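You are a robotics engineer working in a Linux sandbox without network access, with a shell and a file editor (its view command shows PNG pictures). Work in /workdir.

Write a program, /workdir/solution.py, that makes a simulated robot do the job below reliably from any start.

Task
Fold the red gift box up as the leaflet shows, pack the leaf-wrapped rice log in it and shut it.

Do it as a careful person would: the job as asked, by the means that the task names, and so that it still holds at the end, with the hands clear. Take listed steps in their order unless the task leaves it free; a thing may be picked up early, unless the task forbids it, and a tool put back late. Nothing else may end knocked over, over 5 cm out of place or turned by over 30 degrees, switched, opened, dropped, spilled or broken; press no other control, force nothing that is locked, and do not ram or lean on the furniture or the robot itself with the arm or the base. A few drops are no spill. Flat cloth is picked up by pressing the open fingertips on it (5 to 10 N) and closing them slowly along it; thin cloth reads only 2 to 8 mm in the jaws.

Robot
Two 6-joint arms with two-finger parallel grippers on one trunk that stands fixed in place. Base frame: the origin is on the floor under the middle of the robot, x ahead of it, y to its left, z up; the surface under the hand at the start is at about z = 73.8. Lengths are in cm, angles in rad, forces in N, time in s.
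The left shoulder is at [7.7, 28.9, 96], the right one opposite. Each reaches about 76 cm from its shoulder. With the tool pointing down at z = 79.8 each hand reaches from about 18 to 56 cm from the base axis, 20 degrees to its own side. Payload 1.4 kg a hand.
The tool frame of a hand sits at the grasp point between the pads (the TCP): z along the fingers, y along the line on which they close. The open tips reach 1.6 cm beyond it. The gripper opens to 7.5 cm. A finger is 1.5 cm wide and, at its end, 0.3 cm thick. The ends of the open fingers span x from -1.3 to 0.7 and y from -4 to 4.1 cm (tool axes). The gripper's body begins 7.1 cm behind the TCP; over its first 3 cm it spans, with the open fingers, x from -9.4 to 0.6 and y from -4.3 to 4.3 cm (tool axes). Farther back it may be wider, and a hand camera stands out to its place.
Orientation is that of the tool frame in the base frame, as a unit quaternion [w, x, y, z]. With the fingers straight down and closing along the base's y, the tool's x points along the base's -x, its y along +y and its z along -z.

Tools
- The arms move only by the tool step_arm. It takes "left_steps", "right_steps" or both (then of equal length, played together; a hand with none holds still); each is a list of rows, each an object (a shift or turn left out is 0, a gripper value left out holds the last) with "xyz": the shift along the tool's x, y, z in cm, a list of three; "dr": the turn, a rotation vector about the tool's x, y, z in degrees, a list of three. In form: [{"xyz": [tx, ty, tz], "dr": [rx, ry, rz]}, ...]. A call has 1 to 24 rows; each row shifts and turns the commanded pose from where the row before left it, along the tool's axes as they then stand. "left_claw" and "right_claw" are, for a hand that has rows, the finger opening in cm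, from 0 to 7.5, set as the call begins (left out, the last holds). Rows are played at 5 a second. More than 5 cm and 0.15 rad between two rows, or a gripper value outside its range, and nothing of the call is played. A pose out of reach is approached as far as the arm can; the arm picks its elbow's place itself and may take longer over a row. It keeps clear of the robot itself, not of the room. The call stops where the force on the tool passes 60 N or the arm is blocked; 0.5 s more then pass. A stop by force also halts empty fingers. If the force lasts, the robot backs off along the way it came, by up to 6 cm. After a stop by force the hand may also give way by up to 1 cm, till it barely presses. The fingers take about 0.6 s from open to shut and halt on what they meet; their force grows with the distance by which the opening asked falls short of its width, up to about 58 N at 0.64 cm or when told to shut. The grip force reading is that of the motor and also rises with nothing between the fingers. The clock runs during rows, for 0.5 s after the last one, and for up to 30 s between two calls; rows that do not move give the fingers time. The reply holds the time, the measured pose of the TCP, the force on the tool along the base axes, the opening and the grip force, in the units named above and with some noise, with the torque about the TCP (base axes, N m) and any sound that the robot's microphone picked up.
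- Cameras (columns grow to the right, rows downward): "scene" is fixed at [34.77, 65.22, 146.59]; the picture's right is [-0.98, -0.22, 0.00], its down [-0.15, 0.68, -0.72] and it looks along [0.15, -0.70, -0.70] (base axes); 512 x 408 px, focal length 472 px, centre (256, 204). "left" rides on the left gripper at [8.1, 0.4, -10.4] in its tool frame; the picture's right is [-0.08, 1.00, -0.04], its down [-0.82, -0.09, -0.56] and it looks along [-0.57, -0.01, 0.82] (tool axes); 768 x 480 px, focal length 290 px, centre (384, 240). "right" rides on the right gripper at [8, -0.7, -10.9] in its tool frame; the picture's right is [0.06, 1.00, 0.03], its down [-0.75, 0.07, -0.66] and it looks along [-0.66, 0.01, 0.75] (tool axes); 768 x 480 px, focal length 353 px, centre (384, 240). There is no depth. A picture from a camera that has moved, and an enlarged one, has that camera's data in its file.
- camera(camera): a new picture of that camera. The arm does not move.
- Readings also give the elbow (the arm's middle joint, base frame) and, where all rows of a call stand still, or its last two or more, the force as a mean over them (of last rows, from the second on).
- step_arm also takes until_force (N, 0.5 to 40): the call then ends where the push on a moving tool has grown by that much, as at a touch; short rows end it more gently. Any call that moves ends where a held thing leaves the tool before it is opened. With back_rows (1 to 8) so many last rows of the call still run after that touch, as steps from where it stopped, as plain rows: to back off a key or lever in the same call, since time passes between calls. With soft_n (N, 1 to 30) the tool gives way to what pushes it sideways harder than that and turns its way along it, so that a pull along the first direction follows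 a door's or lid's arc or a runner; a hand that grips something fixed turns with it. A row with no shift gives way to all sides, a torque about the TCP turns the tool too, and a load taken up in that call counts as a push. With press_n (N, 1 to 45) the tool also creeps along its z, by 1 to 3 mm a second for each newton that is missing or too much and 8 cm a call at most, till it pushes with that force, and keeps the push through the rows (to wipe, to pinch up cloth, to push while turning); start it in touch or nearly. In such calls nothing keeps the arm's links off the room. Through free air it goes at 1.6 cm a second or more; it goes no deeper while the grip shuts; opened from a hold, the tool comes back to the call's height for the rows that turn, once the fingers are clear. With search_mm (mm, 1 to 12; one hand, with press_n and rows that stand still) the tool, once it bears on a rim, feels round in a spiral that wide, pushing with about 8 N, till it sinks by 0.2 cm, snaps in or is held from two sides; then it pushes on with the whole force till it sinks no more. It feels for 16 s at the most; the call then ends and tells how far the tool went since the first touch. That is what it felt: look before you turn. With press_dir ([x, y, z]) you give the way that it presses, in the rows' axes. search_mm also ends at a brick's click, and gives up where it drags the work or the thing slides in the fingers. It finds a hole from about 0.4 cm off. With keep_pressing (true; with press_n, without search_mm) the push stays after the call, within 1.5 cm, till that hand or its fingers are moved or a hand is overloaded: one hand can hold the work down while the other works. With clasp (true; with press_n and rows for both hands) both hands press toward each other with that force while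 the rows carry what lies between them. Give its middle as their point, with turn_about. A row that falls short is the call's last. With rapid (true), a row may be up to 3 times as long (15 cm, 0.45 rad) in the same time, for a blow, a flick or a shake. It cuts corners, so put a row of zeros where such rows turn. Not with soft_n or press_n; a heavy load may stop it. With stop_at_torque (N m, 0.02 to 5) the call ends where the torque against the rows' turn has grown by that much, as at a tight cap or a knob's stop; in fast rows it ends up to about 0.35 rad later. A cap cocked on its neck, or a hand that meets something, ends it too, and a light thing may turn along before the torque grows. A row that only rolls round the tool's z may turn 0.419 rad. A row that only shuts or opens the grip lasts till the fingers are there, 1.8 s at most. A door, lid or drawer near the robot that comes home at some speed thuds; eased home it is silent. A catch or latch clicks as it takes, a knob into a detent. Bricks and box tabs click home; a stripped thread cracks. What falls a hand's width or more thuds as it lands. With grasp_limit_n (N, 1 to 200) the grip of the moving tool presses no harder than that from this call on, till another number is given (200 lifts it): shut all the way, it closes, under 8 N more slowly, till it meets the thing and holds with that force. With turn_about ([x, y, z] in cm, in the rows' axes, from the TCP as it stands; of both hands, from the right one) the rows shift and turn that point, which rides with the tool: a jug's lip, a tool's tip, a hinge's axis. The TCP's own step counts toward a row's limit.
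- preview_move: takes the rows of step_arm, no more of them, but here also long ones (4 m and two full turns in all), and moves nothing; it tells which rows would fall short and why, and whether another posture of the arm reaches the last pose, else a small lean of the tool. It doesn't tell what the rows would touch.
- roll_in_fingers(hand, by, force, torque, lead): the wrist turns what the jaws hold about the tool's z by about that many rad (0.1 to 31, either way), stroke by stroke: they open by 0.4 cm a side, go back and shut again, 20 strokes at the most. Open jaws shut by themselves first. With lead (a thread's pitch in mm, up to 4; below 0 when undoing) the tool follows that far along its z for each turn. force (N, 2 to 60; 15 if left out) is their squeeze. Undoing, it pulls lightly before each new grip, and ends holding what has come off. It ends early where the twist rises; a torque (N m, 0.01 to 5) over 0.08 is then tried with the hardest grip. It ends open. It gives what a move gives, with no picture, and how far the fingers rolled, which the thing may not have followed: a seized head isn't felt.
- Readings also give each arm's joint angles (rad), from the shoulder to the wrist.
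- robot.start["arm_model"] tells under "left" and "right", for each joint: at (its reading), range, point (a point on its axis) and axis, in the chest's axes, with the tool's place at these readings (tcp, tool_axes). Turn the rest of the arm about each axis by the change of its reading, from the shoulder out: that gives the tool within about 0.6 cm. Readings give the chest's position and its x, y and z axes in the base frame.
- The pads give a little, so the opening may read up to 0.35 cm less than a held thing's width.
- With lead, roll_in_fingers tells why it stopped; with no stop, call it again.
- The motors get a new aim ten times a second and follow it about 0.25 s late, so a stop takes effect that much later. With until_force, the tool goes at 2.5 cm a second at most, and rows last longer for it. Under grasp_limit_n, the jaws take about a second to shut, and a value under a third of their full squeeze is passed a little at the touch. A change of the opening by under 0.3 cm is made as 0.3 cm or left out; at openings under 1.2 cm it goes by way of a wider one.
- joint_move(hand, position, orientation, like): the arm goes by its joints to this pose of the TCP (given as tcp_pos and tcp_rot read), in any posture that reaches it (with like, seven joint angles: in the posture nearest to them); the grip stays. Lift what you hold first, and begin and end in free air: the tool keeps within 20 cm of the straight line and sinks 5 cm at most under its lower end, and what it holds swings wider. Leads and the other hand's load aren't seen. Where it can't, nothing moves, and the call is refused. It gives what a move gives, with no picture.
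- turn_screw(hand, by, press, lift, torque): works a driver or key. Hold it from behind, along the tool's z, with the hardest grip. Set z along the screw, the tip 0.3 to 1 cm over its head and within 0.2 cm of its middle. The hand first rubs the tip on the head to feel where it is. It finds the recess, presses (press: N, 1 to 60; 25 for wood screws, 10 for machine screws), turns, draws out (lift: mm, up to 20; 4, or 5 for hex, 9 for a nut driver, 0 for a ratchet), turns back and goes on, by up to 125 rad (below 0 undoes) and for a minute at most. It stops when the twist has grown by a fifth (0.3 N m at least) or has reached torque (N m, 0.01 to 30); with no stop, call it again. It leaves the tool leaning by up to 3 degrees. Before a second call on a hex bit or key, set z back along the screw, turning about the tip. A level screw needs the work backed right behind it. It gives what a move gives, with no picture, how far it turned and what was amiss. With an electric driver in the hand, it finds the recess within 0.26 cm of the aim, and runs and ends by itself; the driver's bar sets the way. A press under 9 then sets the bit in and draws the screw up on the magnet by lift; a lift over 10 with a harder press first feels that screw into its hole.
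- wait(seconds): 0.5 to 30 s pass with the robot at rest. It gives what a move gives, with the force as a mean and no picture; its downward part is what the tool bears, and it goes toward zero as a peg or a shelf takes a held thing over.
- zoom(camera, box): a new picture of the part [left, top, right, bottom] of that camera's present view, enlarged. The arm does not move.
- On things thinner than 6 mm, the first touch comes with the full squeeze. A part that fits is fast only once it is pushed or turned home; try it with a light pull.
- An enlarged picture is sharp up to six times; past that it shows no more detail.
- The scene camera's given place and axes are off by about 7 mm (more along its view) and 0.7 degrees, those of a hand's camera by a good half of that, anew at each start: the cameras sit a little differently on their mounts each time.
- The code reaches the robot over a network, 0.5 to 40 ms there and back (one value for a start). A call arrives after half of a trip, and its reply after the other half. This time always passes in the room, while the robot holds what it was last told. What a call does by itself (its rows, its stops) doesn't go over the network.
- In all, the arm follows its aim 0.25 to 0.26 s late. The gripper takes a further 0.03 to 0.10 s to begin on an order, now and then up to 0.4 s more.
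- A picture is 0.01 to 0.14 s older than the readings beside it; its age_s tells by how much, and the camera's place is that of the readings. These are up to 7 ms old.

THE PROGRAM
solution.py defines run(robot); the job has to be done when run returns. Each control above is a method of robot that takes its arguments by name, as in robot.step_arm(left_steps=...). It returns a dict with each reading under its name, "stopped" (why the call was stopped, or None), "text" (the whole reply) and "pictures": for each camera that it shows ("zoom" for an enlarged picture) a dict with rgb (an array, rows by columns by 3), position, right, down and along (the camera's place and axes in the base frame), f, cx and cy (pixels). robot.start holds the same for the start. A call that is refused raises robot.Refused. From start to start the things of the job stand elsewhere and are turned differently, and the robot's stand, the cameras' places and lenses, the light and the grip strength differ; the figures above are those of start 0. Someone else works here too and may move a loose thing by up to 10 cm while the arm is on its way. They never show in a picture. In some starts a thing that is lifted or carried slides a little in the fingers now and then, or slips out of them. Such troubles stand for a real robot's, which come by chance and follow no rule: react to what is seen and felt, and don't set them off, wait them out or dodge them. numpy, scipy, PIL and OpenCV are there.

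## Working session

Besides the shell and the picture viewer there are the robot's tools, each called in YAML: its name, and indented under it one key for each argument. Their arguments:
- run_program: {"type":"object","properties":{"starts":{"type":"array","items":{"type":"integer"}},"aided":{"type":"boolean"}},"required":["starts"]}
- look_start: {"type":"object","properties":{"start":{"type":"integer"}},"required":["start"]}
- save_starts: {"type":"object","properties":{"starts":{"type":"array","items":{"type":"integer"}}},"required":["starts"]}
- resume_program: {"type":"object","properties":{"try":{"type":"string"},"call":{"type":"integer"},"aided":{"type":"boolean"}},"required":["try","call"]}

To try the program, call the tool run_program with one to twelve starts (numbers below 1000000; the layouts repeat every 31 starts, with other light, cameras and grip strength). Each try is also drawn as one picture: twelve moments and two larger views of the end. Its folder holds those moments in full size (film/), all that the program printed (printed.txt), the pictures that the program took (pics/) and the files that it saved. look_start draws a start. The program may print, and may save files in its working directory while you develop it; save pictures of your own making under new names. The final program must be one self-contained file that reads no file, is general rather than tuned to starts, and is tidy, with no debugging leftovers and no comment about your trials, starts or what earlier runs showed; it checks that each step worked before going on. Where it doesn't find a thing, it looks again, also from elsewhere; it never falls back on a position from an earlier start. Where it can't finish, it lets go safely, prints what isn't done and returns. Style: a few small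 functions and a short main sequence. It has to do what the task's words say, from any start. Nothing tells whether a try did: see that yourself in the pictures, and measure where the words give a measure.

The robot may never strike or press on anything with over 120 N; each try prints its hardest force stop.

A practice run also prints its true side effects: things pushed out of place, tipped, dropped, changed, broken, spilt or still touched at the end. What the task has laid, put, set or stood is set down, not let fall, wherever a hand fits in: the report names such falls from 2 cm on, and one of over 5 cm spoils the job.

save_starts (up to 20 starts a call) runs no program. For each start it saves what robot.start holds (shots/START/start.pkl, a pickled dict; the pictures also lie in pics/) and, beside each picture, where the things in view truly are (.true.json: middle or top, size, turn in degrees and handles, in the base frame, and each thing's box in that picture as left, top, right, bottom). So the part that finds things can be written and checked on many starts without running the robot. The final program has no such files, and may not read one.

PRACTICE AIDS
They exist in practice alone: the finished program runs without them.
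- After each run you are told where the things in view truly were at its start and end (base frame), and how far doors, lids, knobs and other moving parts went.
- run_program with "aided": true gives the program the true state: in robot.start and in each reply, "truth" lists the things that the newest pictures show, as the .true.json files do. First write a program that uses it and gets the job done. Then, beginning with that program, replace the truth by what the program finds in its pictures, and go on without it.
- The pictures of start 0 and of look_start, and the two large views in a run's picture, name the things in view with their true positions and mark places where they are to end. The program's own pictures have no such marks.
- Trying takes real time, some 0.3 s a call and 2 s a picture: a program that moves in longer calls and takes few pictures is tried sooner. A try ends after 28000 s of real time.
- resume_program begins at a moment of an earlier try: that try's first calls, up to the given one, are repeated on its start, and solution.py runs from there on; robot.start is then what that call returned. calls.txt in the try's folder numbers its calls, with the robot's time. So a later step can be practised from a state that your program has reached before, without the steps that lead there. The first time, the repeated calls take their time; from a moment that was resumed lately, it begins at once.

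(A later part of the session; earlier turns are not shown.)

View /tmp/m.png

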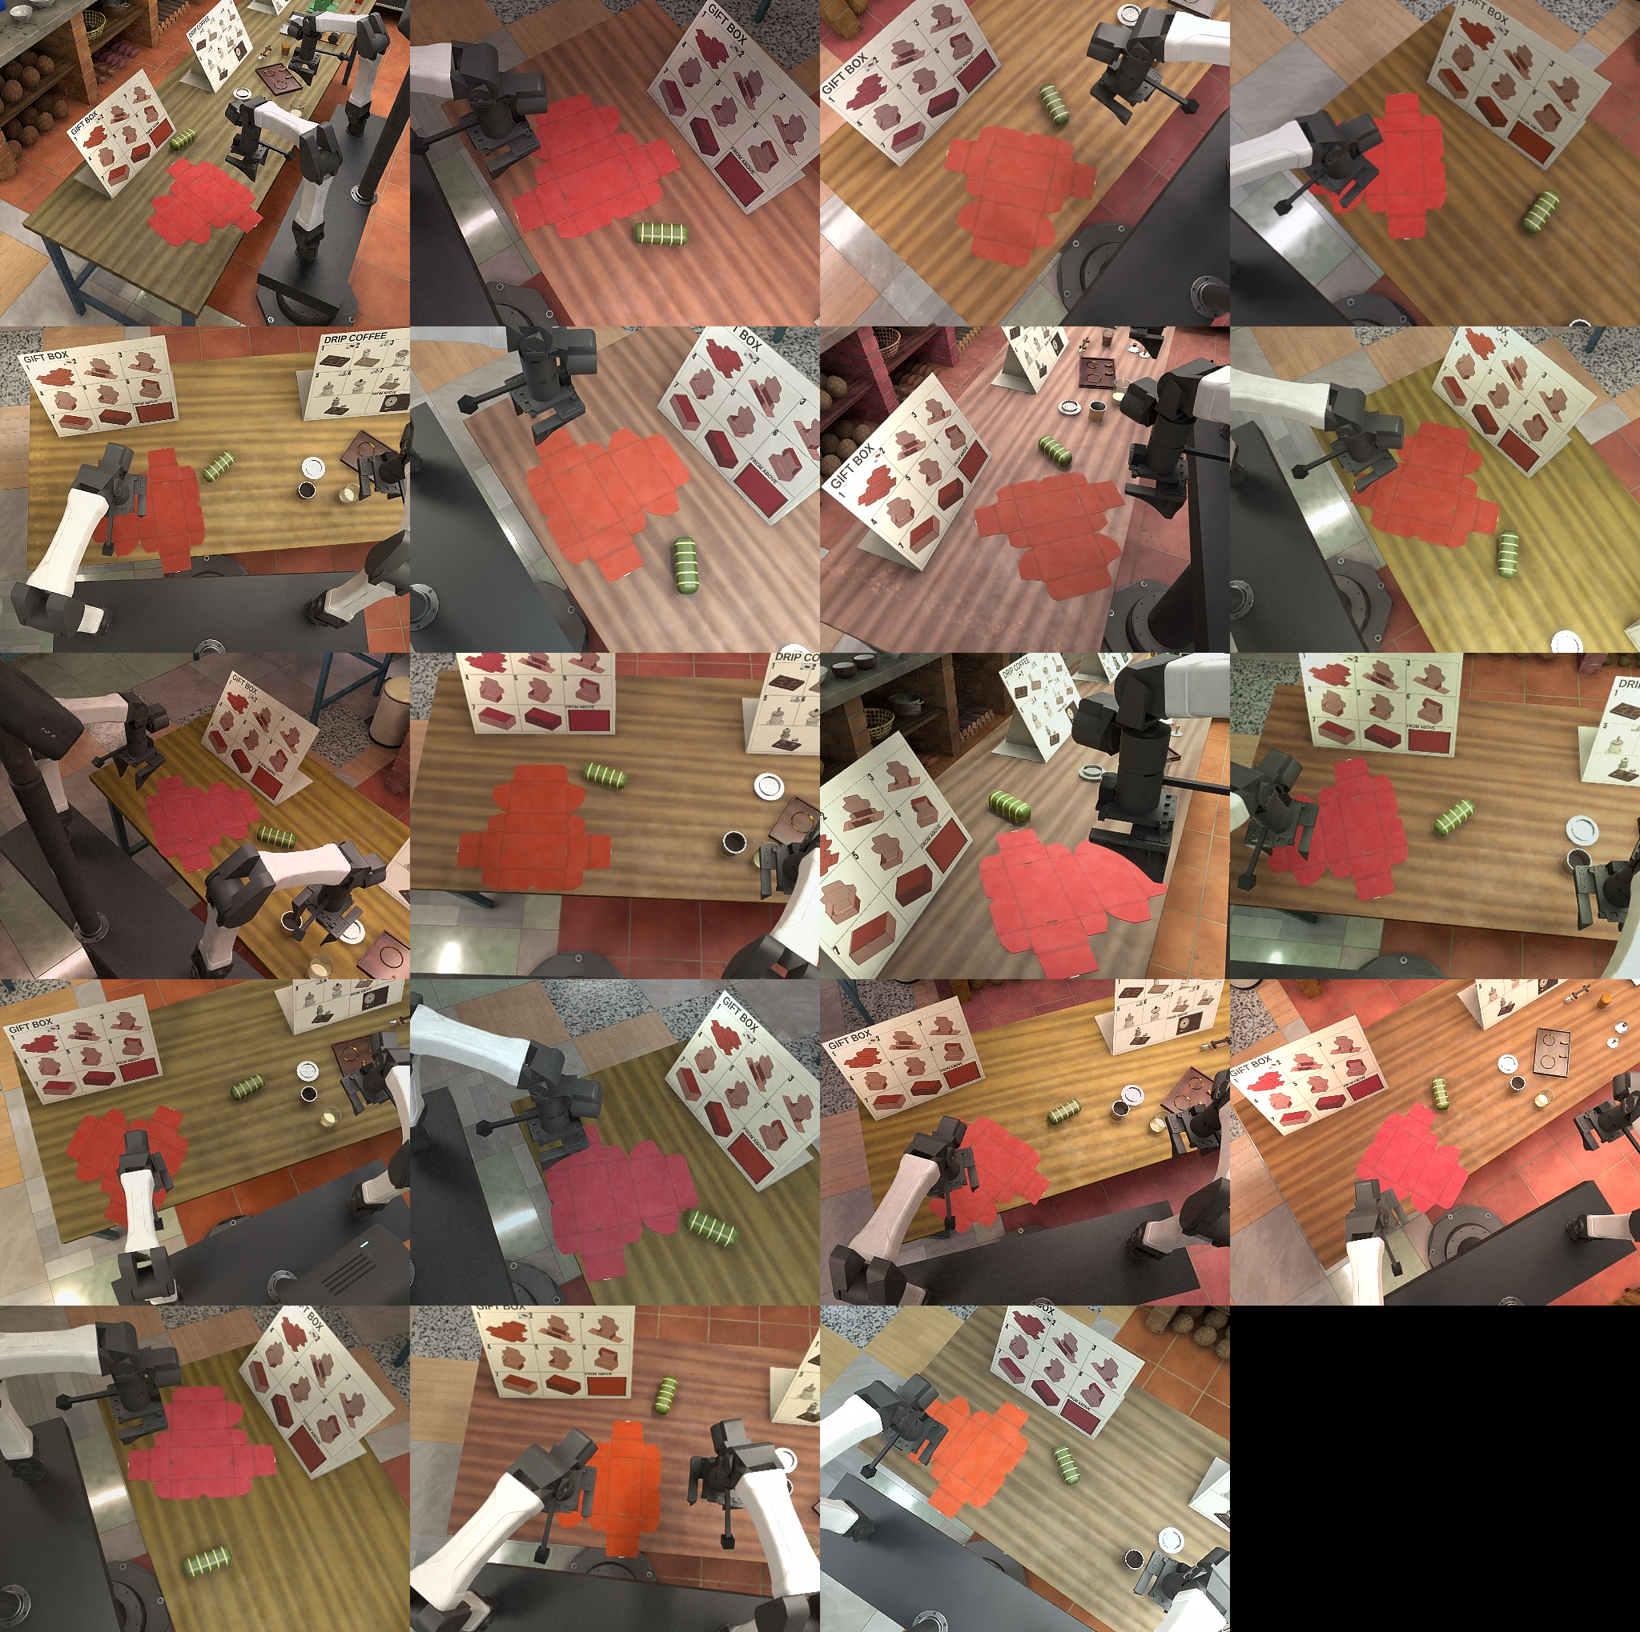

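```bash
cd /workdir && cat > solution.py <<'E'
def run(robot):
    print(dir(robot))
    for box in ([70,0,290,135],[75,5,180,55],[140,5,290,55],[75,45,220,100],[190,45,290,100],[80,85,290,135],[70,140,290,340],[80,150,170,230],[150,150,280,270]):
        r=robot.zoom(camera="scene",box=box)
        print(r['text'], r['pictures']['zoom']['rgb'].shape, {k:v for k,v in r['pictures']['zoom'].items() if k!='rgb'})
    print(r.keys())
    print(robot.start.get('truth'))
E
python3 - <<'E'
import json
for i in (7,29):
  T={}
  for c in ['scene','left','right']:
    for t in json.load(open(f'/workdir/shots/{i}/pics/000_{c}.true.json'))['things']:
        T[t['name']]=t
  for t in T.values(): print(t)
E
```

```text
{'name': 'red gift box', 'centre': [57.2, 23.4, 75.1], 'size': [18.1, 10.2, 0.2], 'yaw': 79.0, 'tilt': 0, 'foot_top_z': [75.0, 75.2], 'box': [725, 303, 768, 337]}
{'name': 'leaf-wrapped rice log', 'centre': [67.1, -1.6, 77.2], 'size': [4.6, 12.5, 4.4], 'yaw': 101.0, 'tilt': 0, 'foot_top_z': [75.0, 79.4], 'box': [589, 326, 644, 381]}
{'name': 'red gift box inside', 'top': [56.8, 23.4, 75.2], 'size': [14.2, 7.6], 'yaw': 79.0}
{'name': 'glass with sweet milk', 'centre': [45.4, -50.0, 79.2], 'size': [6.2, 6.2, 8.5], 'yaw': -34.0, 'tilt': 0, 'foot_top_z': [75.0, 83.5], 'box': [304, 217, 349, 293]}
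{'name': 'red gift box tuck flap', 'centre': [34.3, 27.9, 75.1], 'handles': [[32.6, 28.3, 75.1]], 'moves': 'turns', 'axis': [0.2, 0.98, 0.0], 'pivot': [36.8, 27.4, 75.1], 'now': 0.0, 'shut_open': [90.0, 0.0]}
{'name': 'red gift box left lid wing', 'centre': [39.5, 16.3, 75.1], 'handles': [[38.1, 14.6, 75.1]], 'moves': 'turns', 'axis': [-0.98, 0.2, 0.0], 'pivot': [40.1, 18.3, 75.1], 'now': -0.0, 'shut_open': [90.0, 0.0]}
{'name': 'red gift box lid', 'centre': [41.7, 26.5, 75.1], 'moves': 'turns', 'axis': [0.2, 0.98, 0.0], 'pivot': [46.6, 25.5, 75.1], 'now': -0.0, 'shut_open': [90.0, 0.0]}
{'name': 'red gift box back wall', 'centre': [49.4, 24.9, 75.1], 'moves': 'turns', 'axis': [0.2, 0.98, 0.0], 'pivot': [52.2, 24.4, 75.1], 'now': -0.0, 'shut_open': [90.0, 0.0]}
{'name': 'filter chamber', 'centre': [53.3, -37.3, 77.7], 'size': [5.8, 5.8, 5.5], 'yaw': -35.0, 'tilt': 0, 'foot_top_z': [75.0, 80.5], 'box': [396, 266, 437, 318]}
{'name': 'red gift box left back ear', 'centre': [47.4, 14.0, 75.1], 'handles': [[47.4, 12.3, 75.1]], 'moves': 'turns', 'axis': [-0.98, 0.2, 0.0], 'pivot': [47.6, 16.3, 75.1], 'now': -0.0, 'shut_open': [90.0, 0.0]}
{'name': 'red gift box right lid wing', 'centre': [43.6, 36.6, 75.1], 'handles': [[43.0, 38.8, 75.1]], 'moves': 'turns', 'axis': [0.98, -0.2, 0.0], 'pivot': [43.4, 34.5, 75.1], 'now': -0.0, 'shut_open': [90.0, 0.0]}
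{'name': 'red gift box right back ear', 'centre': [51.7, 35.7, 75.1], 'handles': [[52.4, 37.3, 75.1]], 'moves': 'turns', 'axis': [0.98, -0.2, 0.0], 'pivot': [51.0, 33.6, 75.1], 'now': -0.0, 'shut_open': [90.0, 0.0]}
{'name': 'red gift box left outer wall', 'centre': [54.8, 11.6, 75.1], 'moves': 'turns', 'axis': [-0.98, 0.2, 0.0], 'pivot': [55.4, 14.5, 75.1], 'now': 0.0, 'shut_open': [90.0, 0.0], 'box': [692, 278, 768, 328]}
{'name': 'red gift box left wall top', 'centre': [54.2, 8.6, 75.1], 'moves': 'turns', 'axis': [-0.98, 0.2, 0.0], 'pivot': [54.3, 8.9, 75.1], 'now': -0.0, 'shut_open': [90.0, 0.0], 'box': [692, 280, 755, 321]}
{'name': 'red gift box left inner wall', 'centre': [53.6, 5.7, 75.1], 'handles': [[53.2, 3.7, 75.1]], 'moves': 'turns', 'axis': [-0.98, 0.2, 0.0], 'pivot': [54.2, 8.4, 75.1], 'now': -0.0, 'shut_open': [90.0, 0.0], 'box': [662, 273, 753, 320]}
{'name': 'red gift box right outer wall', 'centre': [59.5, 35.1, 75.1], 'moves': 'turns', 'axis': [0.98, -0.2, 0.0], 'pivot': [58.9, 32.3, 75.1], 'now': -0.0, 'shut_open': [90.0, 0.0]}
{'name': 'red gift box', 'centre': [42.2, -1.0, 73.3], 'size': [18.1, 10.2, 0.2], 'yaw': 4.0, 'tilt': 0, 'foot_top_z': [73.2, 73.4], 'box': [512, 34, 675, 216]}
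{'name': 'leaf-wrapped rice log', 'centre': [72.3, -10.6, 75.4], 'size': [4.6, 12.5, 4.4], 'yaw': -101.0, 'tilt': 0, 'foot_top_z': [73.2, 77.6], 'box': [428, 299, 479, 363]}
{'name': 'red gift box inside', 'top': [42.2, -0.6, 73.4], 'size': [14.2, 7.6], 'yaw': 4.0}
{'name': 'red gift box left front ear', 'centre': [31.7, -9.4, 73.3], 'handles': [[30.0, -9.2, 73.3]], 'moves': 'turns', 'axis': [-0.06, 1.0, 0.0], 'pivot': [33.9, -9.5, 73.3], 'now': -0.0, 'shut_open': [90.0, 0.0], 'box': [486, 0, 559, 51]}
{'name': 'red gift box front wall', 'centre': [42.7, -8.9, 73.3], 'moves': 'turns', 'axis': [-1.0, -0.06, 0.0], 'pivot': [42.5, -6.1, 73.3], 'now': -0.0, 'shut_open': [90.0, 0.0], 'box': [465, 46, 551, 218]}
{'name': 'red gift box left lid wing', 'centre': [30.9, 14.2, 73.3], 'handles': [[28.8, 15.1, 73.3]], 'moves': 'turns', 'axis': [-0.06, 1.0, 0.0], 'pivot': [33.0, 14.2, 73.3], 'now': -0.0, 'shut_open': [90.0, 0.0], 'box': [741, 8, 768, 40]}
{'name': 'red gift box left back ear', 'centre': [30.7, 6.1, 73.3], 'handles': [[29.0, 5.6, 73.3]], 'moves': 'turns', 'axis': [-0.06, 1.0, 0.0], 'pivot': [32.9, 6.4, 73.3], 'now': -0.0, 'shut_open': [90.0, 0.0], 'box': [676, 0, 757, 37]}
{'name': 'red gift box lid', 'centre': [41.2, 14.8, 73.3], 'moves': 'turns', 'axis': [1.0, 0.06, 0.0], 'pivot': [41.5, 9.8, 73.3], 'now': -0.0, 'shut_open': [90.0, 0.0], 'box': [651, 38, 768, 203]}
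{'name': 'red gift box back wall', 'centre': [41.7, 7.0, 73.3], 'moves': 'turns', 'axis': [1.0, 0.06, 0.0], 'pivot': [41.9, 4.1, 73.3], 'now': 0.0, 'shut_open': [90.0, 0.0], 'box': [600, 31, 743, 210]}
{'name': 'red gift box left outer wall', 'centre': [30.3, -1.7, 73.3], 'moves': 'turns', 'axis': [-0.06, 1.0, 0.0], 'pivot': [33.1, -1.6, 73.3], 'now': 0.0, 'shut_open': [90.0, 0.0], 'box': [551, 0, 691, 43]}
{'name': 'red gift box left wall top', 'centre': [27.2, -1.9, 73.3], 'moves': 'turns', 'axis': [-0.06, 1.0, 0.0], 'pivot': [27.5, -1.9, 73.3], 'now': -0.0, 'shut_open': [90.0, 0.0]}
{'name': 'red gift box tuck flap', 'centre': [40.7, 22.3, 73.3], 'handles': [[40.6, 24.0, 73.3]], 'moves': 'turns', 'axis': [1.0, 0.06, 0.0], 'pivot': [40.9, 19.7, 73.3], 'now': 0.0, 'shut_open': [90.0, 0.0], 'box': [741, 158, 768, 195]}
{'name': 'red gift box right front ear', 'centre': [53.7, -8.1, 73.3], 'handles': [[55.4, -7.6, 73.3]], 'moves': 'turns', 'axis': [0.06, -1.0, 0.0], 'pivot': [51.5, -8.4, 73.3], 'now': -0.0, 'shut_open': [90.0, 0.0], 'box': [466, 215, 511, 246]}
{'name': 'red gift box left inner wall', 'centre': [24.2, -2.1, 73.3], 'handles': [[22.2, -2.2, 73.3]], 'moves': 'turns', 'axis': [-0.06, 1.0, 0.0], 'pivot': [27.0, -1.9, 73.3], 'now': -0.0, 'shut_open': [90.0, 0.0]}
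{'name': 'red gift box right lid wing', 'centre': [51.6, 15.5, 73.3], 'handles': [[53.5, 16.7, 73.3]], 'moves': 'turns', 'axis': [0.06, -1.0, 0.0], 'pivot': [49.5, 15.2, 73.3], 'now': -0.0, 'shut_open': [90.0, 0.0], 'box': [650, 198, 734, 233]}
{'name': 'filter chamber', 'centre': [46.4, -46.2, 75.8], 'size': [5.5, 5.5, 5.2], 'yaw': -132.0, 'tilt': 0, 'foot_top_z': [73.2, 78.5], 'box': [98, 160, 181, 229]}
```

run_program:
  starts: [4]
  aided: true

```text
start 4: the program ran to its end; ended at 0 s after 9 calls; force stops 0; side effects: none; picture: runs/003_start4/film.png
truly, at the start (base frame, cm): red gift box middle [42.9, 16.5, 74.4], turned -147.0 degrees; leaf-wrapped rice log middle [48.1, -14.3, 76.5], turned 30.0 degrees; red gift box inside top [43.1, 16.1, 74.5], turned -147.0 degrees; glass with sweet milk middle [28.7, -51.4, 78.3], turned -42.0 degrees; filter chamber middle [41.9, -37.8, 76.9], turned -105.0 degrees; red gift box front wall middle [38.5, 23.1, 74.4], turned to -0.0 degrees (shut 90.0, open 0.0); red gift box right front ear middle [29.3, 17.0, 74.4], turned to -0.0 degrees (shut 90.0, open 0.0); filter plate middle [50.2, -48.4, 75.3], turned -93.0 degrees; red gift box right outer wall middle [32.8, 10.0, 74.4], turned to -0.0 degrees (shut 90.0, open 0.0); red gift box right wall top middle [30.3, 8.3, 74.4], turned to -0.0 degrees (shut 90.0, open 0.0); red gift box left front ear middle [47.9, 29.0, 74.4], turned to -0.0 degrees (shut 90.0, open 0.0); red gift box right inner wall middle [27.7, 6.6, 74.4], turned to -0.0 degrees (shut 90.0, open 0.0); red gift box right back ear middle [37.8, 3.9, 74.4], turned to -0.0 degrees (shut 90.0, open 0.0); red gift box back wall middle [47.2, 9.8, 74.4], turned to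 -0.0 degrees (shut 90.0, open 0.0); red gift box left outer wall middle [52.9, 23.0, 74.4], turned to -0.0 degrees (shut 90.0, open 0.0); coffee serving tray middle [44.3, -65.3, 75.4], turned -49.0 degrees
truly, at the end (base frame, cm): red gift box middle [42.9, 16.5, 74.4], turned -147.0 degrees; leaf-wrapped rice log middle [48.1, -14.3, 76.5], turned 30.0 degrees; red gift box inside top [43.1, 16.1, 74.5], turned -147.0 degrees; glass with sweet milk middle [28.7, -51.4, 78.3], turned -42.0 degrees; filter chamber middle [41.9, -37.8, 76.9], turned -105.0 degrees; red gift box front wall middle [38.5, 23.1, 74.4], turned to -0.0 degrees (shut 90.0, open 0.0); red gift box right front ear middle [29.3, 17.0, 74.4], turned to -0.0 degrees (shut 90.0, open 0.0); filter plate middle [50.2, -48.4, 75.3], turned -93.0 degrees; red gift box right outer wall middle [32.8, 10.0, 74.4], turned to -0.0 degrees (shut 90.0, open 0.0); red gift box right wall top middle [30.3, 8.3, 74.4], turned to -0.0 degrees (shut 90.0, open 0.0); red gift box left front ear middle [47.9, 29.0, 74.4], turned to -0.0 degrees (shut 90.0, open 0.0); red gift box right inner wall middle [27.7, 6.6, 74.4], turned to -0.0 degrees (shut 90.0, open 0.0); red gift box right back ear middle [37.8, 3.9, 74.4], turned to -0.0 degrees (shut 90.0, open 0.0); red gift box back wall middle [47.2, 9.8, 74.4], turned to -0.0 degrees (shut 90.0, open 0.0); red gift box left outer wall middle [52.9, 23.0, 74.4], turned to -0.0 degrees (shut 90.0, open 0.0); coffee serving tray middle [44.3, -65.3, 75.4], turned -49.0 degrees
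truly, parts that move: red gift box front wall turns from 90 (shut) to 0 (open) degrees: -0 at the start, -0 to -0 on the way, -0 at the end; red gift box right front ear turns from 90 (shut) to 0 (open) degrees: -0 at the start, -0 to -0 on the way, -0 at the end; red gift box right outer wall turns from 90 (shut) to 0 (open) degrees: -0 at the start, -0 to -0 on the way, -0 at the end; red gift box right wall top turns from 90 (shut) to 0 (open) degrees: -0 at the start, -0 to -0 on the way, -0 at the end; red gift box left front ear turns from 90 (shut) to 0 (open) degrees: -0 at the start, -0 to -0 on the way, -0 at the end; red gift box right inner wall turns from 90 (shut) to 0 (open) degrees: -0 at the start, -0 to -0 on the way, -0 at the end; red gift box right back ear turns from 90 (shut) to 0 (open) degrees: -0 at the start, -0 to -0 on the way, -0 at the end; red gift box back wall turns from 90 (shut) to 0 (open) degrees: -0 at the start, -0 to -0 on the way, -0 at the end
.4], 'yaw': 30.0, 'tilt': 0, 'foot_top_z': [74.3, 78.7]}, {'name': 'red gift box inside', 'top': [43.1, 16.1, 74.5], 'size': [14.2, 7.6], 'yaw': -147.0}, {'name': 'glass with sweet milk', 'centre': [28.7, -51.4, 78.3], 'size': [5.9, 5.9, 8.1], 'yaw': -42.0, 'tilt': 0, 'foot_top_z': [74.3, 82.4]}, {'name': 'filter chamber', 'centre': [41.9, -37.8, 76.9], 'size': [5.5, 5.5, 5.2], 'yaw': -105.0, 'tilt': 0, 'foot_top_z': [74.3, 79.5]}, {'name': 'red gift box front wall', 'centre': [38.5, 23.1, 74.4], 'moves': 'turns', 'axis': [0.84, 0.55, 0.0], 'pivot': [40.1, 20.7, 74.4], 'now': -0.0, 'shut_open': [90.0, 0.0]}, {'name': 'red gift box right front ear', 'centre': [29.3, 17.0, 74.4], 'handles': [[28.1, 15.7, 74.4]], 'moves': 'turns', 'axis': [-0.55, 0.84, 0.0], 'pivot': [31.1, 18.4, 74.4], 'now':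 -0.0, 'shut_open': [90.0, 0.0]}, {'name': 'filter plate', 'centre': [50.2, -48.4, 75.3], 'size': [7.9, 7.9, 2.0], 'yaw': -93.0, 'tilt': 0, 'foot_top_z': [74.3, 76.3]}, {'name': 'red gift box right outer wall', 'centre': [32.8, 10.0, 74.4], 'moves': 'turns', 'axis': [-0.55, 0.84, 0.0], 'pivot': [35.2, 11.5, 74.4], 'now': -0.0, 'shut_open': [90.0, 0.0]}, {'name': 'red gift box right wall top', 'centre': [30.3, 8.3, 74.4], 'moves': 'turns', 'axis': [-0.55, 0.84, 0.0], 'pivot': [30.5, 8.4, 74.4], 'now': -0.0, 'shut_open': [90.0, 0.0]}, {'name': 'red gift box left front ear', 'centre': [47.9, 29.0, 74.4], 'handles': [[49.5, 29.6, 74.4]], 'moves': 'turns', 'axis': [0.55, -0.84, 0.0], 'pivot': [45.9, 28.0, 74.4], 'now': -0.0, 'shut_open': [90.0, 0.0]}, {'name': 'red gift box right inner wall', 'centre': [27.7, 6.6, 74.4], 'handles': [[26.0, 5.5, 74.4]], 'moves': 'turns', 'axis': [-0.55, 0.84, 0.0], 'pivot': [30.1, 8.1, 74.4], 'now': -0.0, 'shut_open': [90.0, 0.0]}, {'name': 'red gift box right back ear', 'centre': [37.8, 3.9, 74.4], 'handles': [[36.2, 3.3, 74.4]], 'moves': 'turns', 'axis': [-0.55, 0.84, 0.0], 'pivot': [39.8, 4.9, 74.4], 'now': -0.0, 'shut_open': [90.0, 0.0]}, {'name': 'red gift box back wall', 'centre': [47.2, 9.8, 74.4], 'moves': 'turns', 'axis': [-0.84, -0.55, 0.0], 'pivot': [45.6, 12.2, 74.4], 'now': -0.0, 'shut_open': [90.0, 0.0]}, {'name': 'red gift box left outer wall', 'centre': [52.9, 23.0, 74.4], 'moves': 'turns', 'axis': [0.55, -0.84, 0.0], 'pivot': [50.5, 21.4, 74.4], 'now': -0.0, 'shut_open': [90.0, 0.0]}, {'name': 'coffee serving tray', 'centre': [44.3, -65.3, 75.4], 'size': [19.7, 13.8, 2.2], 'yaw': -49.0, 'tilt': 0, 'foot_top_z': [74.3, 76.4]}]
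```

```bash
cd /workdir && ls -R runs/003_start4 | head -60; head -c 2500 runs/003_start4/printed.txt; cat runs/003_start4/calls.txt
```

```text
runs/003_start4:
calls.txt
film
film.png
pics
printed.txt
solution.py

runs/003_start4/film:
00_0s.png
01_0s.png
02_0s.png
03_0s.png
04_0s.png
05_0s.png
06_0s.png
07_0s.png
08_0s.png
09_0s.png
10_0s.png
11_0s.png

runs/003_start4/pics:
000_left.json
000_left.png
000_right.json
000_right.png
000_scene.json
000_scene.png
001_zoom.json
001_zoom.png
002_zoom.json
002_zoom.png
003_zoom.json
003_zoom.png
004_zoom.json
004_zoom.png
005_zoom.json
005_zoom.png
006_zoom.json
006_zoom.png
007_zoom.json
007_zoom.png
008_zoom.json
008_zoom.png
009_zoom.json
009_zoom.png
['Refused', '__class__', '__copy__', '__deepcopy__', '__delattr__', '__dict__', '__dir__', '__doc__', '__eq__', '__firstlineno__', '__format__', '__ge__', '__getattr__', '__getattribute__', '__getstate__', '__gt__', '__hash__', '__init__', '__init_subclass__', '__le__', '__lt__', '__module__', '__ne__', '__new__', '__reduce__', '__reduce_ex__', '__repr__', '__setattr__', '__sizeof__', '__static_attributes__', '__str__', '__subclasshook__', '__weakref__', '_answer', '_n', 'start']
2.33 times; it has an f, cx and cy of its own (408, 512, 3) {'position': array([  9.49,  -9.36, 171.58]), 'right': array([ 0.0337, -0.9994,  0.    ]), 'down': array([-0.9159, -0.0309, -0.4002]), 'along': array([ 0.3999,  0.0135, -0.9164]), 'f': 1106.1, 'cx': 432.9, 'cy': 474.8, 'age_s': 0.036}
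4.88 times; it has an f, cx and cy of its own (408, 512, 3) {'position': array([  9.49,  -9.36, 171.58]), 'right': array([ 0.0337, -0.9994,  0.    ]), 'down': array([-0.9159, -0.0309, -0.4002]), 'along': array([ 0.3999,  0.0135, -0.9164]), 'f': 2317.6, 'cx': 882.6, 'cy': 994.7, 'age_s': 0.042}
3.41 times; it has an f, cx and cy of its own (408, 512, 3) {'position': array([  9.49,  -9.36, 171.58]), 'right': array([ 0.0337, -0.9994,  0.    ]), 'down': array([-0.9159, -0.0309, -0.4002]), 'along': array([ 0.3999,  0.0135, -0.9164]), 'f': 1622.4, 'cx': 395.9, 'cy': 696.3, 'age_s': 0.025}
3.53 times; it has an f, cx and cy of its own (408, 512, 3) {'position': array([  9.49,  -9.36, 171.58]), 'right': array([ 0.0337, -0.9994,  0.    ]), 'down': array([-0.9159, -0.0309, -0.4002]), 'along': array([ 0.3999,  0.0135, -0.9164]), 'f': 1678.3, 'cx': 639.1, 'cy': 668.3, 'age_s': 0.032}
5.12 times; it has an f, cx and cy of its own (408, 512, 3) {'position': array([  9.49,  -9.36, 171.58]), 'right': array([ 0.0337, -0.9994,  0.    ]), 'down': array([-0.9159, -0.0309, -0.4002]), 'along': array([ 0.3999,  0.0135, -0.9164]), 'f': 2433.5, 'cx': 337.9, 'cy': 877.3, 'age_s': 0.028}
2.44 times; it has an f, cx and cy of its own (408, 512, 3) {'position': array([  9.49,  -9.36, 171.58]), 'right': array([ 0.0337, -0.9994,  0.    ]), 'down': array([-0.9159, -0.0309, -0.4002]), 'along': array([ 0.3999,  0.0135, -0.9164]), 'f': 1158.8, 'cx': 429.1, 'cy': 433.2, 'age_s': 0.045}
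2.04 times; it has an f, cx and cy of its own (408, 512, 3) {'position': array([  9.49,  -9.36, 171.58]), 'right': array([ 0.0337, -0.9994,  0.    ]), 'down': array([-0.9159, -0.0309, -0.4002]), 'along': array([ 0.3999,  0.0135, -0.9164]), 'f': 1 0.0 s zoom
2 0.1 s zoom
3 0.1 s zoom
4 0.2 s zoom
5 0.2 s zoom
6 0.2 s zoom
7 0.3 s zoom
8 0.3 s zoom
9 0.4 s zoom
```

```bash
cd /workdir && mkdir -p tools && cat > tools/mont.py <<'E'
import sys
from PIL import Image
# usage: mont.py out cols scale files...
out,cols,scale=sys.argv[1],int(sys.argv[2]),float(sys.argv[3])
ims=[Image.open(f).convert('RGB') for f in sys.argv[4:]]
W=max(i.width for i in ims);H=max(i.height for i in ims)
rows=(len(ims)+cols-1)//cols
im=Image.new('RGB',(W*cols,H*rows))
for k,i in enumerate(ims): im.paste(i,((k%cols)*W,(k//cols)*H))
if scale!=1: im=im.resize((int(im.width*scale),int(im.height*scale)),Image.LANCZOS)
im.save(out)
E
python3 tools/mont.py /tmp/m.png 3 1 runs/003_start4/pics/00[1-9]_zoom.png
```

```text
(no output)
```

View /tmp/m.png

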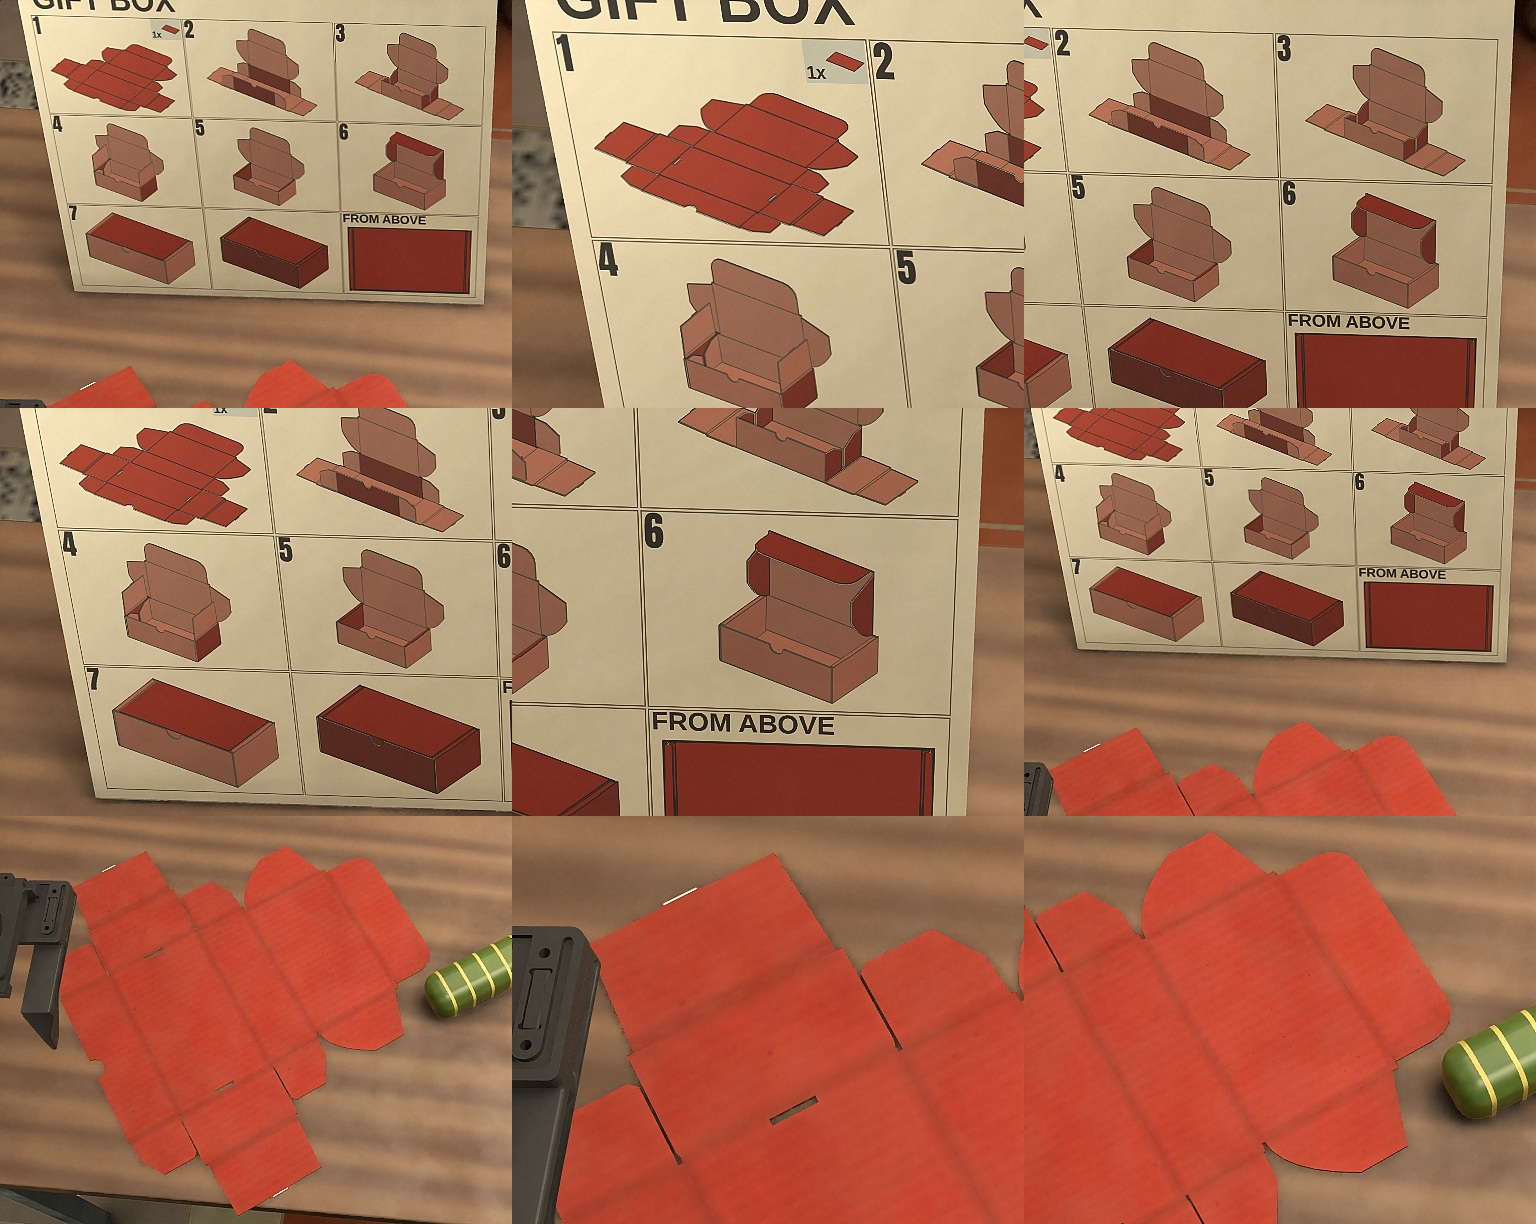

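View /workdir/runs/003_start4/film.png

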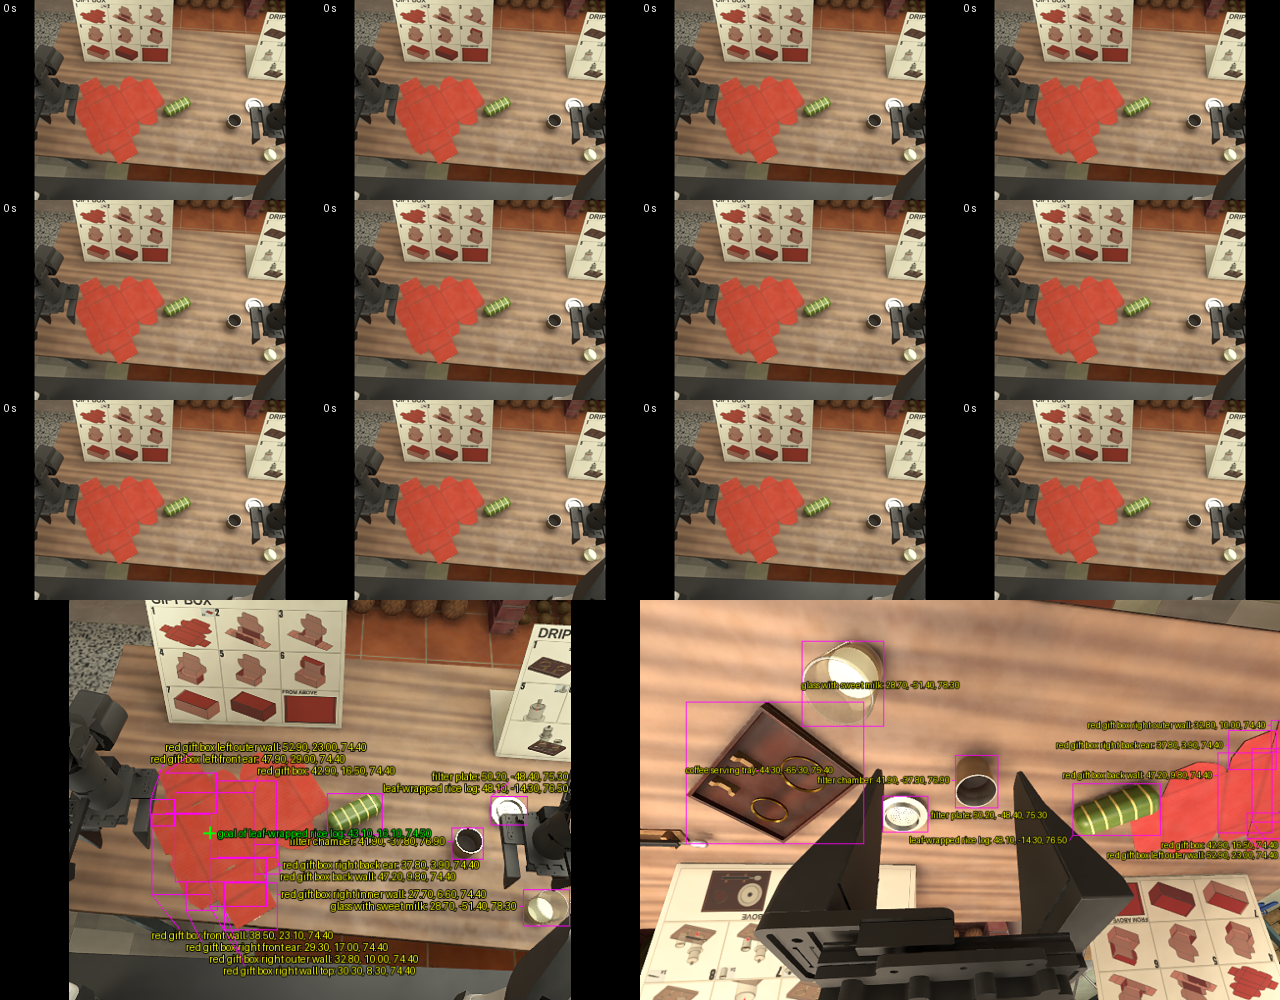

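```bash
cd /workdir && mkdir -p dev && cat > dev/base0.py <<'E'
import numpy as np, time, os, pickle
from scipy.spatial.transform import Rotation as Rot
np.set_printoptions(precision=2, suppress=True, linewidth=200)
def q2R(q): return Rot.from_quat([q[1],q[2],q[3],q[0]]).as_matrix()
def unit(v): v=np.asarray(v,float); return v/np.linalg.norm(v)
def frame(z,y):
    z=unit(z); y=np.asarray(y,float); y=unit(y-z*(y@z)); return np.c_[np.cross(y,z),y,z]
class Bot:
    def __init__(s,robot):
        s.r=robot; s.last=robot.start
        s.cmd={h:s.pose(h) for h in ('left','right')}
    def pose(s,h): return np.array(s.last[h+'_tcp_pos'],float),q2R(s.last[h+'_tcp_rot'])
    def go(s,h,p,R=None,claw=None,step=3.0,hold=0,**kw):
        p0,R0=s.cmd[h]; p=np.array(p,float); R=R0 if R is None else R
        rv=Rot.from_matrix(R0.T@R).as_rotvec()
        n=max(1,int(np.ceil(max(np.linalg.norm(p-p0)/step,np.linalg.norm(rv)/0.14))))
        rows=[]
        for i in range(n):
            Ri=R0@Rot.from_rotvec(rv*i/n).as_matrix()
            rows.append({'xyz':(Ri.T@(p-p0)/n).tolist(),'dr':np.degrees(rv/n).tolist()})
        rows+=[{'xyz':[0,0,0]}]*hold
        for k in range(0,len(rows),24):
            a={h+'_steps':rows[k:k+24]}
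            if claw is not None: a[h+'_claw']=claw
            s.last=s.r.step_arm(**a,**kw)
        s.cmd[h]=(p,R)
        pm,Rm=s.pose(h)
        print('%.1f'%s.last['time'],h,'cmd',p,'err',pm-p,'rot',np.degrees(Rot.from_matrix(Rm@R.T).as_rotvec()),'F',s.last[h+'_contact_force'],s.last['stopped'] or '')
        return s.last
E
cat dev/base0.py - > solution.py <<'E'
def run(robot):
    print(os.getcwd(), os.listdir('.'))
    b=Bot(robot)
    t=time.time()
    D=frame([0,0,-1],[0,1,0])
    r=b.go('left',[38,12,88],D)
    print(r['text']); print([k for k in r], list(r['pictures']), time.time()-t)
    for i in range(3): b.go('left',[38,12,88],D)
    b.go('left',[38.3,12,88],D);b.go('left',[38.6,12,88],D);b.go('left',[39,12,88],D);b.go('left',[38,12,88],D)
    b.go('left',[38,12,87.7],D);b.go('left',[38,12,87.4],D);b.go('left',[38,12,87],D);b.go('left',[38,12,87.3],D);b.go('left',[38,12,87.6],D);b.go('left',[38,12,88],D)
    print(time.time()-t)
    b.go('left',[38,25,88],frame([0,0.7,-0.7],[0,1,0]),claw=0)
    def z(p,half=50):
        c=robot.start['pictures']['scene']; d=np.array(p)-c['position']
        u=c['cx']+c['f']*(d@c['right'])/(d@c['along']); v=c['cy']+c['f']*(d@c['down'])/(d@c['along'])
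        robot.zoom(camera='scene',box=[u-half*1.25,v-half,u+half*1.25,v+half])
    b.go('left',[38,12,88],frame([0,0.7,-0.7],[0,1,0]),claw=0)
    p,R=b.pose('left'); z(p+R@[0,0,-8],90); z(p+R@[-1,0,-3],40)
    b.go('left',[45,12,92],frame([1,0.2,0],[0,0.7,-0.7]),claw=0)
    p,R=b.pose('left'); z(p+R@[0,0,-8],90); z(p+R@[-1,0,-3],40)
    b.go('left',[45,12,92],claw=7.5,hold=4)
    p,R=b.pose('left'); z(p+R@[0,0,-8],90); z(p+R@[-1,0,-3],50)
    print(robot.preview_move(left_steps=[{'xyz':[0,0,50]}])['text'])
    print(time.time()-t)
E
```

```text
(no output)
```

run_program:
  starts: [0]
  aided: true

```text
start 0: the program ran to its end; ended at 19 s after 25 calls; force stops 0; side effects: none; picture: runs/004_start0/film.png
truly, at the start (base frame, cm): red gift box middle [42.1, 5.6, 73.9], turned -86.0 degrees; leaf-wrapped rice log middle [56.2, -11.8, 76.0], turned -72.0 degrees; red gift box inside top [42.5, 5.6, 74.0], turned -86.0 degrees; red gift box left front ear middle [33.7, 16.1, 73.9], turned to -0.0 degrees (shut 90.0, open 0.0); red gift box front wall middle [34.2, 5.1, 73.9], turned to -0.0 degrees (shut 90.0, open 0.0); red gift box right inner wall middle [43.2, -12.4, 73.9], turned to -0.0 degrees (shut 90.0, open 0.0); red gift box right wall top middle [43.1, -9.4, 73.9], turned to -0.0 degrees (shut 90.0, open 0.0); red gift box left outer wall middle [41.4, 17.5, 73.9], turned to -0.0 degrees (shut 90.0, open 0.0); red gift box right front ear middle [35.1, -5.9, 73.9], turned to -0.0 degrees (shut 90.0, open 0.0); red gift box left wall top middle [41.2, 20.6, 73.9], turned to -0.0 degrees (shut 90.0, open 0.0); red gift box right outer wall middle [42.9, -6.3, 73.9], turned to -0.0 degrees (shut 90.0, open 0.0); red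 gift box left inner wall middle [41.0, 23.6, 73.9], turned to -0.0 degrees (shut 90.0, open 0.0); red gift box left back ear middle [49.2, 17.1, 73.9], turned to -0.0 degrees (shut 90.0, open 0.0); red gift box back wall middle [50.1, 6.1, 73.9], turned to -0.0 degrees (shut 90.0, open 0.0); red gift box right back ear middle [50.6, -5.0, 73.9], turned to -0.0 degrees (shut 90.0, open 0.0); filter chamber middle [44.2, -40.7, 76.5], turned -90.0 degrees
truly, at the end (base frame, cm): red gift box middle [42.1, 5.6, 73.9], turned -86.0 degrees; leaf-wrapped rice log middle [56.2, -11.8, 76.0], turned -72.0 degrees; red gift box inside top [42.5, 5.6, 74.0], turned -86.0 degrees; red gift box left back ear middle [49.2, 17.1, 73.9], turned to -0.0 degrees (shut 90.0, open 0.0); red gift box left outer wall middle [41.4, 17.5, 73.9], turned to -0.0 degrees (shut 90.0, open 0.0); red gift box left wall top middle [41.2, 20.6, 73.9], turned to -0.0 degrees (shut 90.0, open 0.0); red gift box left inner wall middle [41.0, 23.6, 73.9], turned to -0.0 degrees (shut 90.0, open 0.0); red gift box left lid wing middle [57.4, 16.9, 73.9], turned to -0.0 degrees (shut 90.0, open 0.0); red gift box left front ear middle [33.7, 16.1, 73.9], turned to -0.0 degrees (shut 90.0, open 0.0); red gift box back wall middle [50.1, 6.1, 73.9], turned to -0.0 degrees (shut 90.0, open 0.0); red gift box right inner wall middle [43.2, -12.4, 73.9], turned to -0.0 degrees (shut 90.0, open 0.0); red gift box lid middle [57.9, 6.5, 73.9], turned to -0.0 degrees (shut 90.0, open 0.0); red gift box right wall top middle [43.1, -9.4, 73.9], turned to -0.0 degrees (shut 90.0, open 0.0); red gift box right front ear middle [35.1, -5.9, 73.9], turned to -0.0 degrees (shut 90.0, open 0.0); red gift box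 front wall middle [34.2, 5.1, 73.9], turned to -0.0 degrees (shut 90.0, open 0.0); red gift box right outer wall middle [42.9, -6.3, 73.9], turned to -0.0 degrees (shut 90.0, open 0.0)
truly, parts that move: red gift box left front ear turns from 90 (shut) to 0 (open) degrees: -0 at the start, -0 to -0 on the way, -0 at the end; red gift box front wall turns from 90 (shut) to 0 (open) degrees: -0 at the start, -0 to -0 on the way, -0 at the end; red gift box right inner wall turns from 90 (shut) to 0 (open) degrees: -0 at the start, -0 to -0 on the way, -0 at the end; red gift box right wall top turns from 90 (shut) to 0 (open) degrees: -0 at the start, -0 to -0 on the way, -0 at the end; red gift box left outer wall turns from 90 (shut) to 0 (open) degrees: -0 at the start, -0 to -0 on the way, -0 at the end; red gift box right front ear turns from 90 (shut) to 0 (open) degrees: -0 at the start, -0 to -0 on the way, -0 at the end; red gift box left wall top turns from 90 (shut) to 0 (open) degrees: -0 at the start, -0 to -0 on the way, -0 at the end; red gift box right outer wall turns from 90 (shut) to 0 (open) degrees: -0 at the start, -0 to -0 on the way, -0 at the end
nt angles: [0.356, 0.353, 0.0, 1.518, 1.265, 1.566, 0.36]
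right_elbow: [16.41, -26.1, 120.8]
left joints allow a turn about the tool's z of: [2.618, -1.571]
chest position: [0.01, 0.0, 96.0]
chest axes: [[1.0, 0.0, 0.0], [0.0, 1.0, 0.0], [0.0, 0.0, 1.0]]
['stopped', 'text', 'time', 'left_tcp_pos', 'left_tcp_rot', 'left_contact_force', 'left_moment', 'left_grip_width', 'left_grip_force', 'left_joint angles', 'left_elbow', 'right_tcp_pos', 'right_tcp_rot', 'right_contact_force', 'right_moment', 'right_grip_width', 'right_grip_force', 'right_joint angles', 'right_elbow', "left joints allow a turn about the tool's z of", 'chest position', 'chest axes', 'truth', 'pictures'] [] 1.0291748046875
2.1 left cmd [38. 12. 88.] err [-0.28  0.06  0.11] rot [0.   0.23 0.34] F [-2.2, 1.3, -0.3] 
2.8 left cmd [38. 12. 88.] err [-0.28  0.06  0.11] rot [0.   0.23 0.34] F [-2.3, 1.7, 0.0] 
3.5 left cmd [38. 12. 88.] err [-0.28  0.06  0.11] rot [0.   0.23 0.34] F [-3.1, 0.3, -0.9] 
4.2 left cmd [38.3 12.  88. ] err [-0.19  0.    0.05] rot [-0.11  0.    0.46] F [-6.1, 3.1, -1.5] 
5.0 left cmd [38.6 12.  88. ] err [-0.07 -0.01  0.14] rot [-0.11 -0.11  0.46] F [-6.3, 2.1, -0.6] 
5.7 left cmd [39. 12. 88.] err [-0.17 -0.08  0.13] rot [-0.11 -0.11  0.34] F [-3.3, 0.5, -0.2] 
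6.4 left cmd [38. 12. 88.] err [ 0.04  0.09 -0.24] rot [0.   0.46 0.23] F [8.7, -5.1, -0.4] 
7.1 left cmd [38.  12.  87.7] err [-0.02  0.1  -0.18] rot [0.11 0.46 0.23] F [2.2, -1.2, -0.7] 
7.8 left cmd [38.  12.  87.4] err [ 0.    0.02 -0.01] rot [0.   0.34 0.23] F [8.2, -3.7, 0.8] 
8.6 left cmd [38. 12. 87.] err [-0.03  0.13  0.  ] rot [0.   0.34 0.23] F [1.5, -1.6, 0.2] 
9.3 left cmd [38.  12.  87.3] err [-0.06  0.14 -0.18] rot [0.11 0.46 0.23] F [-1.1, 0.7, -0.9] 
10.0 left cmd [38.  12.  87.6] err [ 0.01  0.08 -0.17] rot [0.11 0.46 0.23] F [-1.0, 1.5, -1.3] 
10.7 left cmd [38. 12. 88.] err [-0.01  0.13 -0.37] rot [0.11 0.46 0.23] F [-4.7, 1.4, -3.3] 
8.732199668884277
12.4 left cmd [38. 25. 88.] err [ 0.04 -0.24  0.18] rot [-0.48 -0.23 -0.34] F [-4.2, 2.7, 1.0] 
13.6 left cmd [38. 12. 88.] err [ 0.68  6.71 -0.62] rot [-1.57 -2.68 -0.12] F [-3.0, 4.4, -0.6] 
17.3 left cmd [45. 12. 92.] err [-0.29  6.96  0.14] rot [ 1.17  2.27 -0.32] F [-0.9, -1.2, 3.8] 
19.3 left cmd [45. 12. 92.] err [-0.28  7.    0.08] rot [ 0.91  2.35 -0.28] F [-0.1, -0.3, 0.6] 
left hand would fall short: row 1 (row 1: the arm is stretched; short by 10.3 cm and 0.0 rad; no clear posture reaches the last pose from here)
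16.627127408981323
```

```bash
cd /workdir && head -c 1300 runs/004_start0/printed.txt; python3 tools/mont.py /tmp/m.png 3 1 runs/004_start0/pics/*_zoom.png
```

```text
/workdir/runs/004_start0 ['.link', 'solution.py', 'printed.txt', 'pics']
1.4 left cmd [38. 12. 88.] err [-0.26  0.07  0.1 ] rot [0.   0.23 0.34] F [-5.1, 1.8, -0.2] 
time: 1.4
left_tcp_pos: [37.74, 12.07, 88.1]
left_tcp_rot: [-0.002, -0.003, 1.0, 0.0]
left_contact_force: [-5.1, 1.8, -0.2]
left_moment: [0.0, 0.06, 0.04]
left_grip_width: 7.5
left_grip_force: 0.0
left_joint angles: [0.459, 0.557, 0.0, 1.506, 1.08, 1.569, 0.466]
left_elbow: [20.3, 22.9, 118.41]
right_tcp_pos: [35.68, -17.22, 95.25]
right_tcp_rot: [0.002, 0.002, 1.0, 0.004]
right_contact_force: [0.6, 0.1, 0.2]
right_moment: [0.04, -0.01, -0.03]
right_grip_width: 7.5
right_grip_force: 0.1
right_joint angles: [0.356, 0.353, 0.0, 1.518, 1.265, 1.566, 0.36]
right_elbow: [16.41, -26.1, 120.8]
left joints allow a turn about the tool's z of: [2.618, -1.571]
chest position: [0.01, 0.0, 96.0]
chest axes: [[1.0, 0.0, 0.0], [0.0, 1.0, 0.0], [0.0, 0.0, 1.0]]
['stopped', 'text', 'time', 'left_tcp_pos', 'left_tcp_rot', 'left_contact_force', 'left_moment', 'left_grip_width', 'left_grip_force', 'left_joint angles', 'left_elbow', 'right_tcp_pos', 'right_tcp_rot', 'right_contact_force', 'right_moment', 'right_grip_width', 'right_grip_force', 'right_joint angles', 'right_elbow', "left joints allow a turn about the tool's z of", 'chest p
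```

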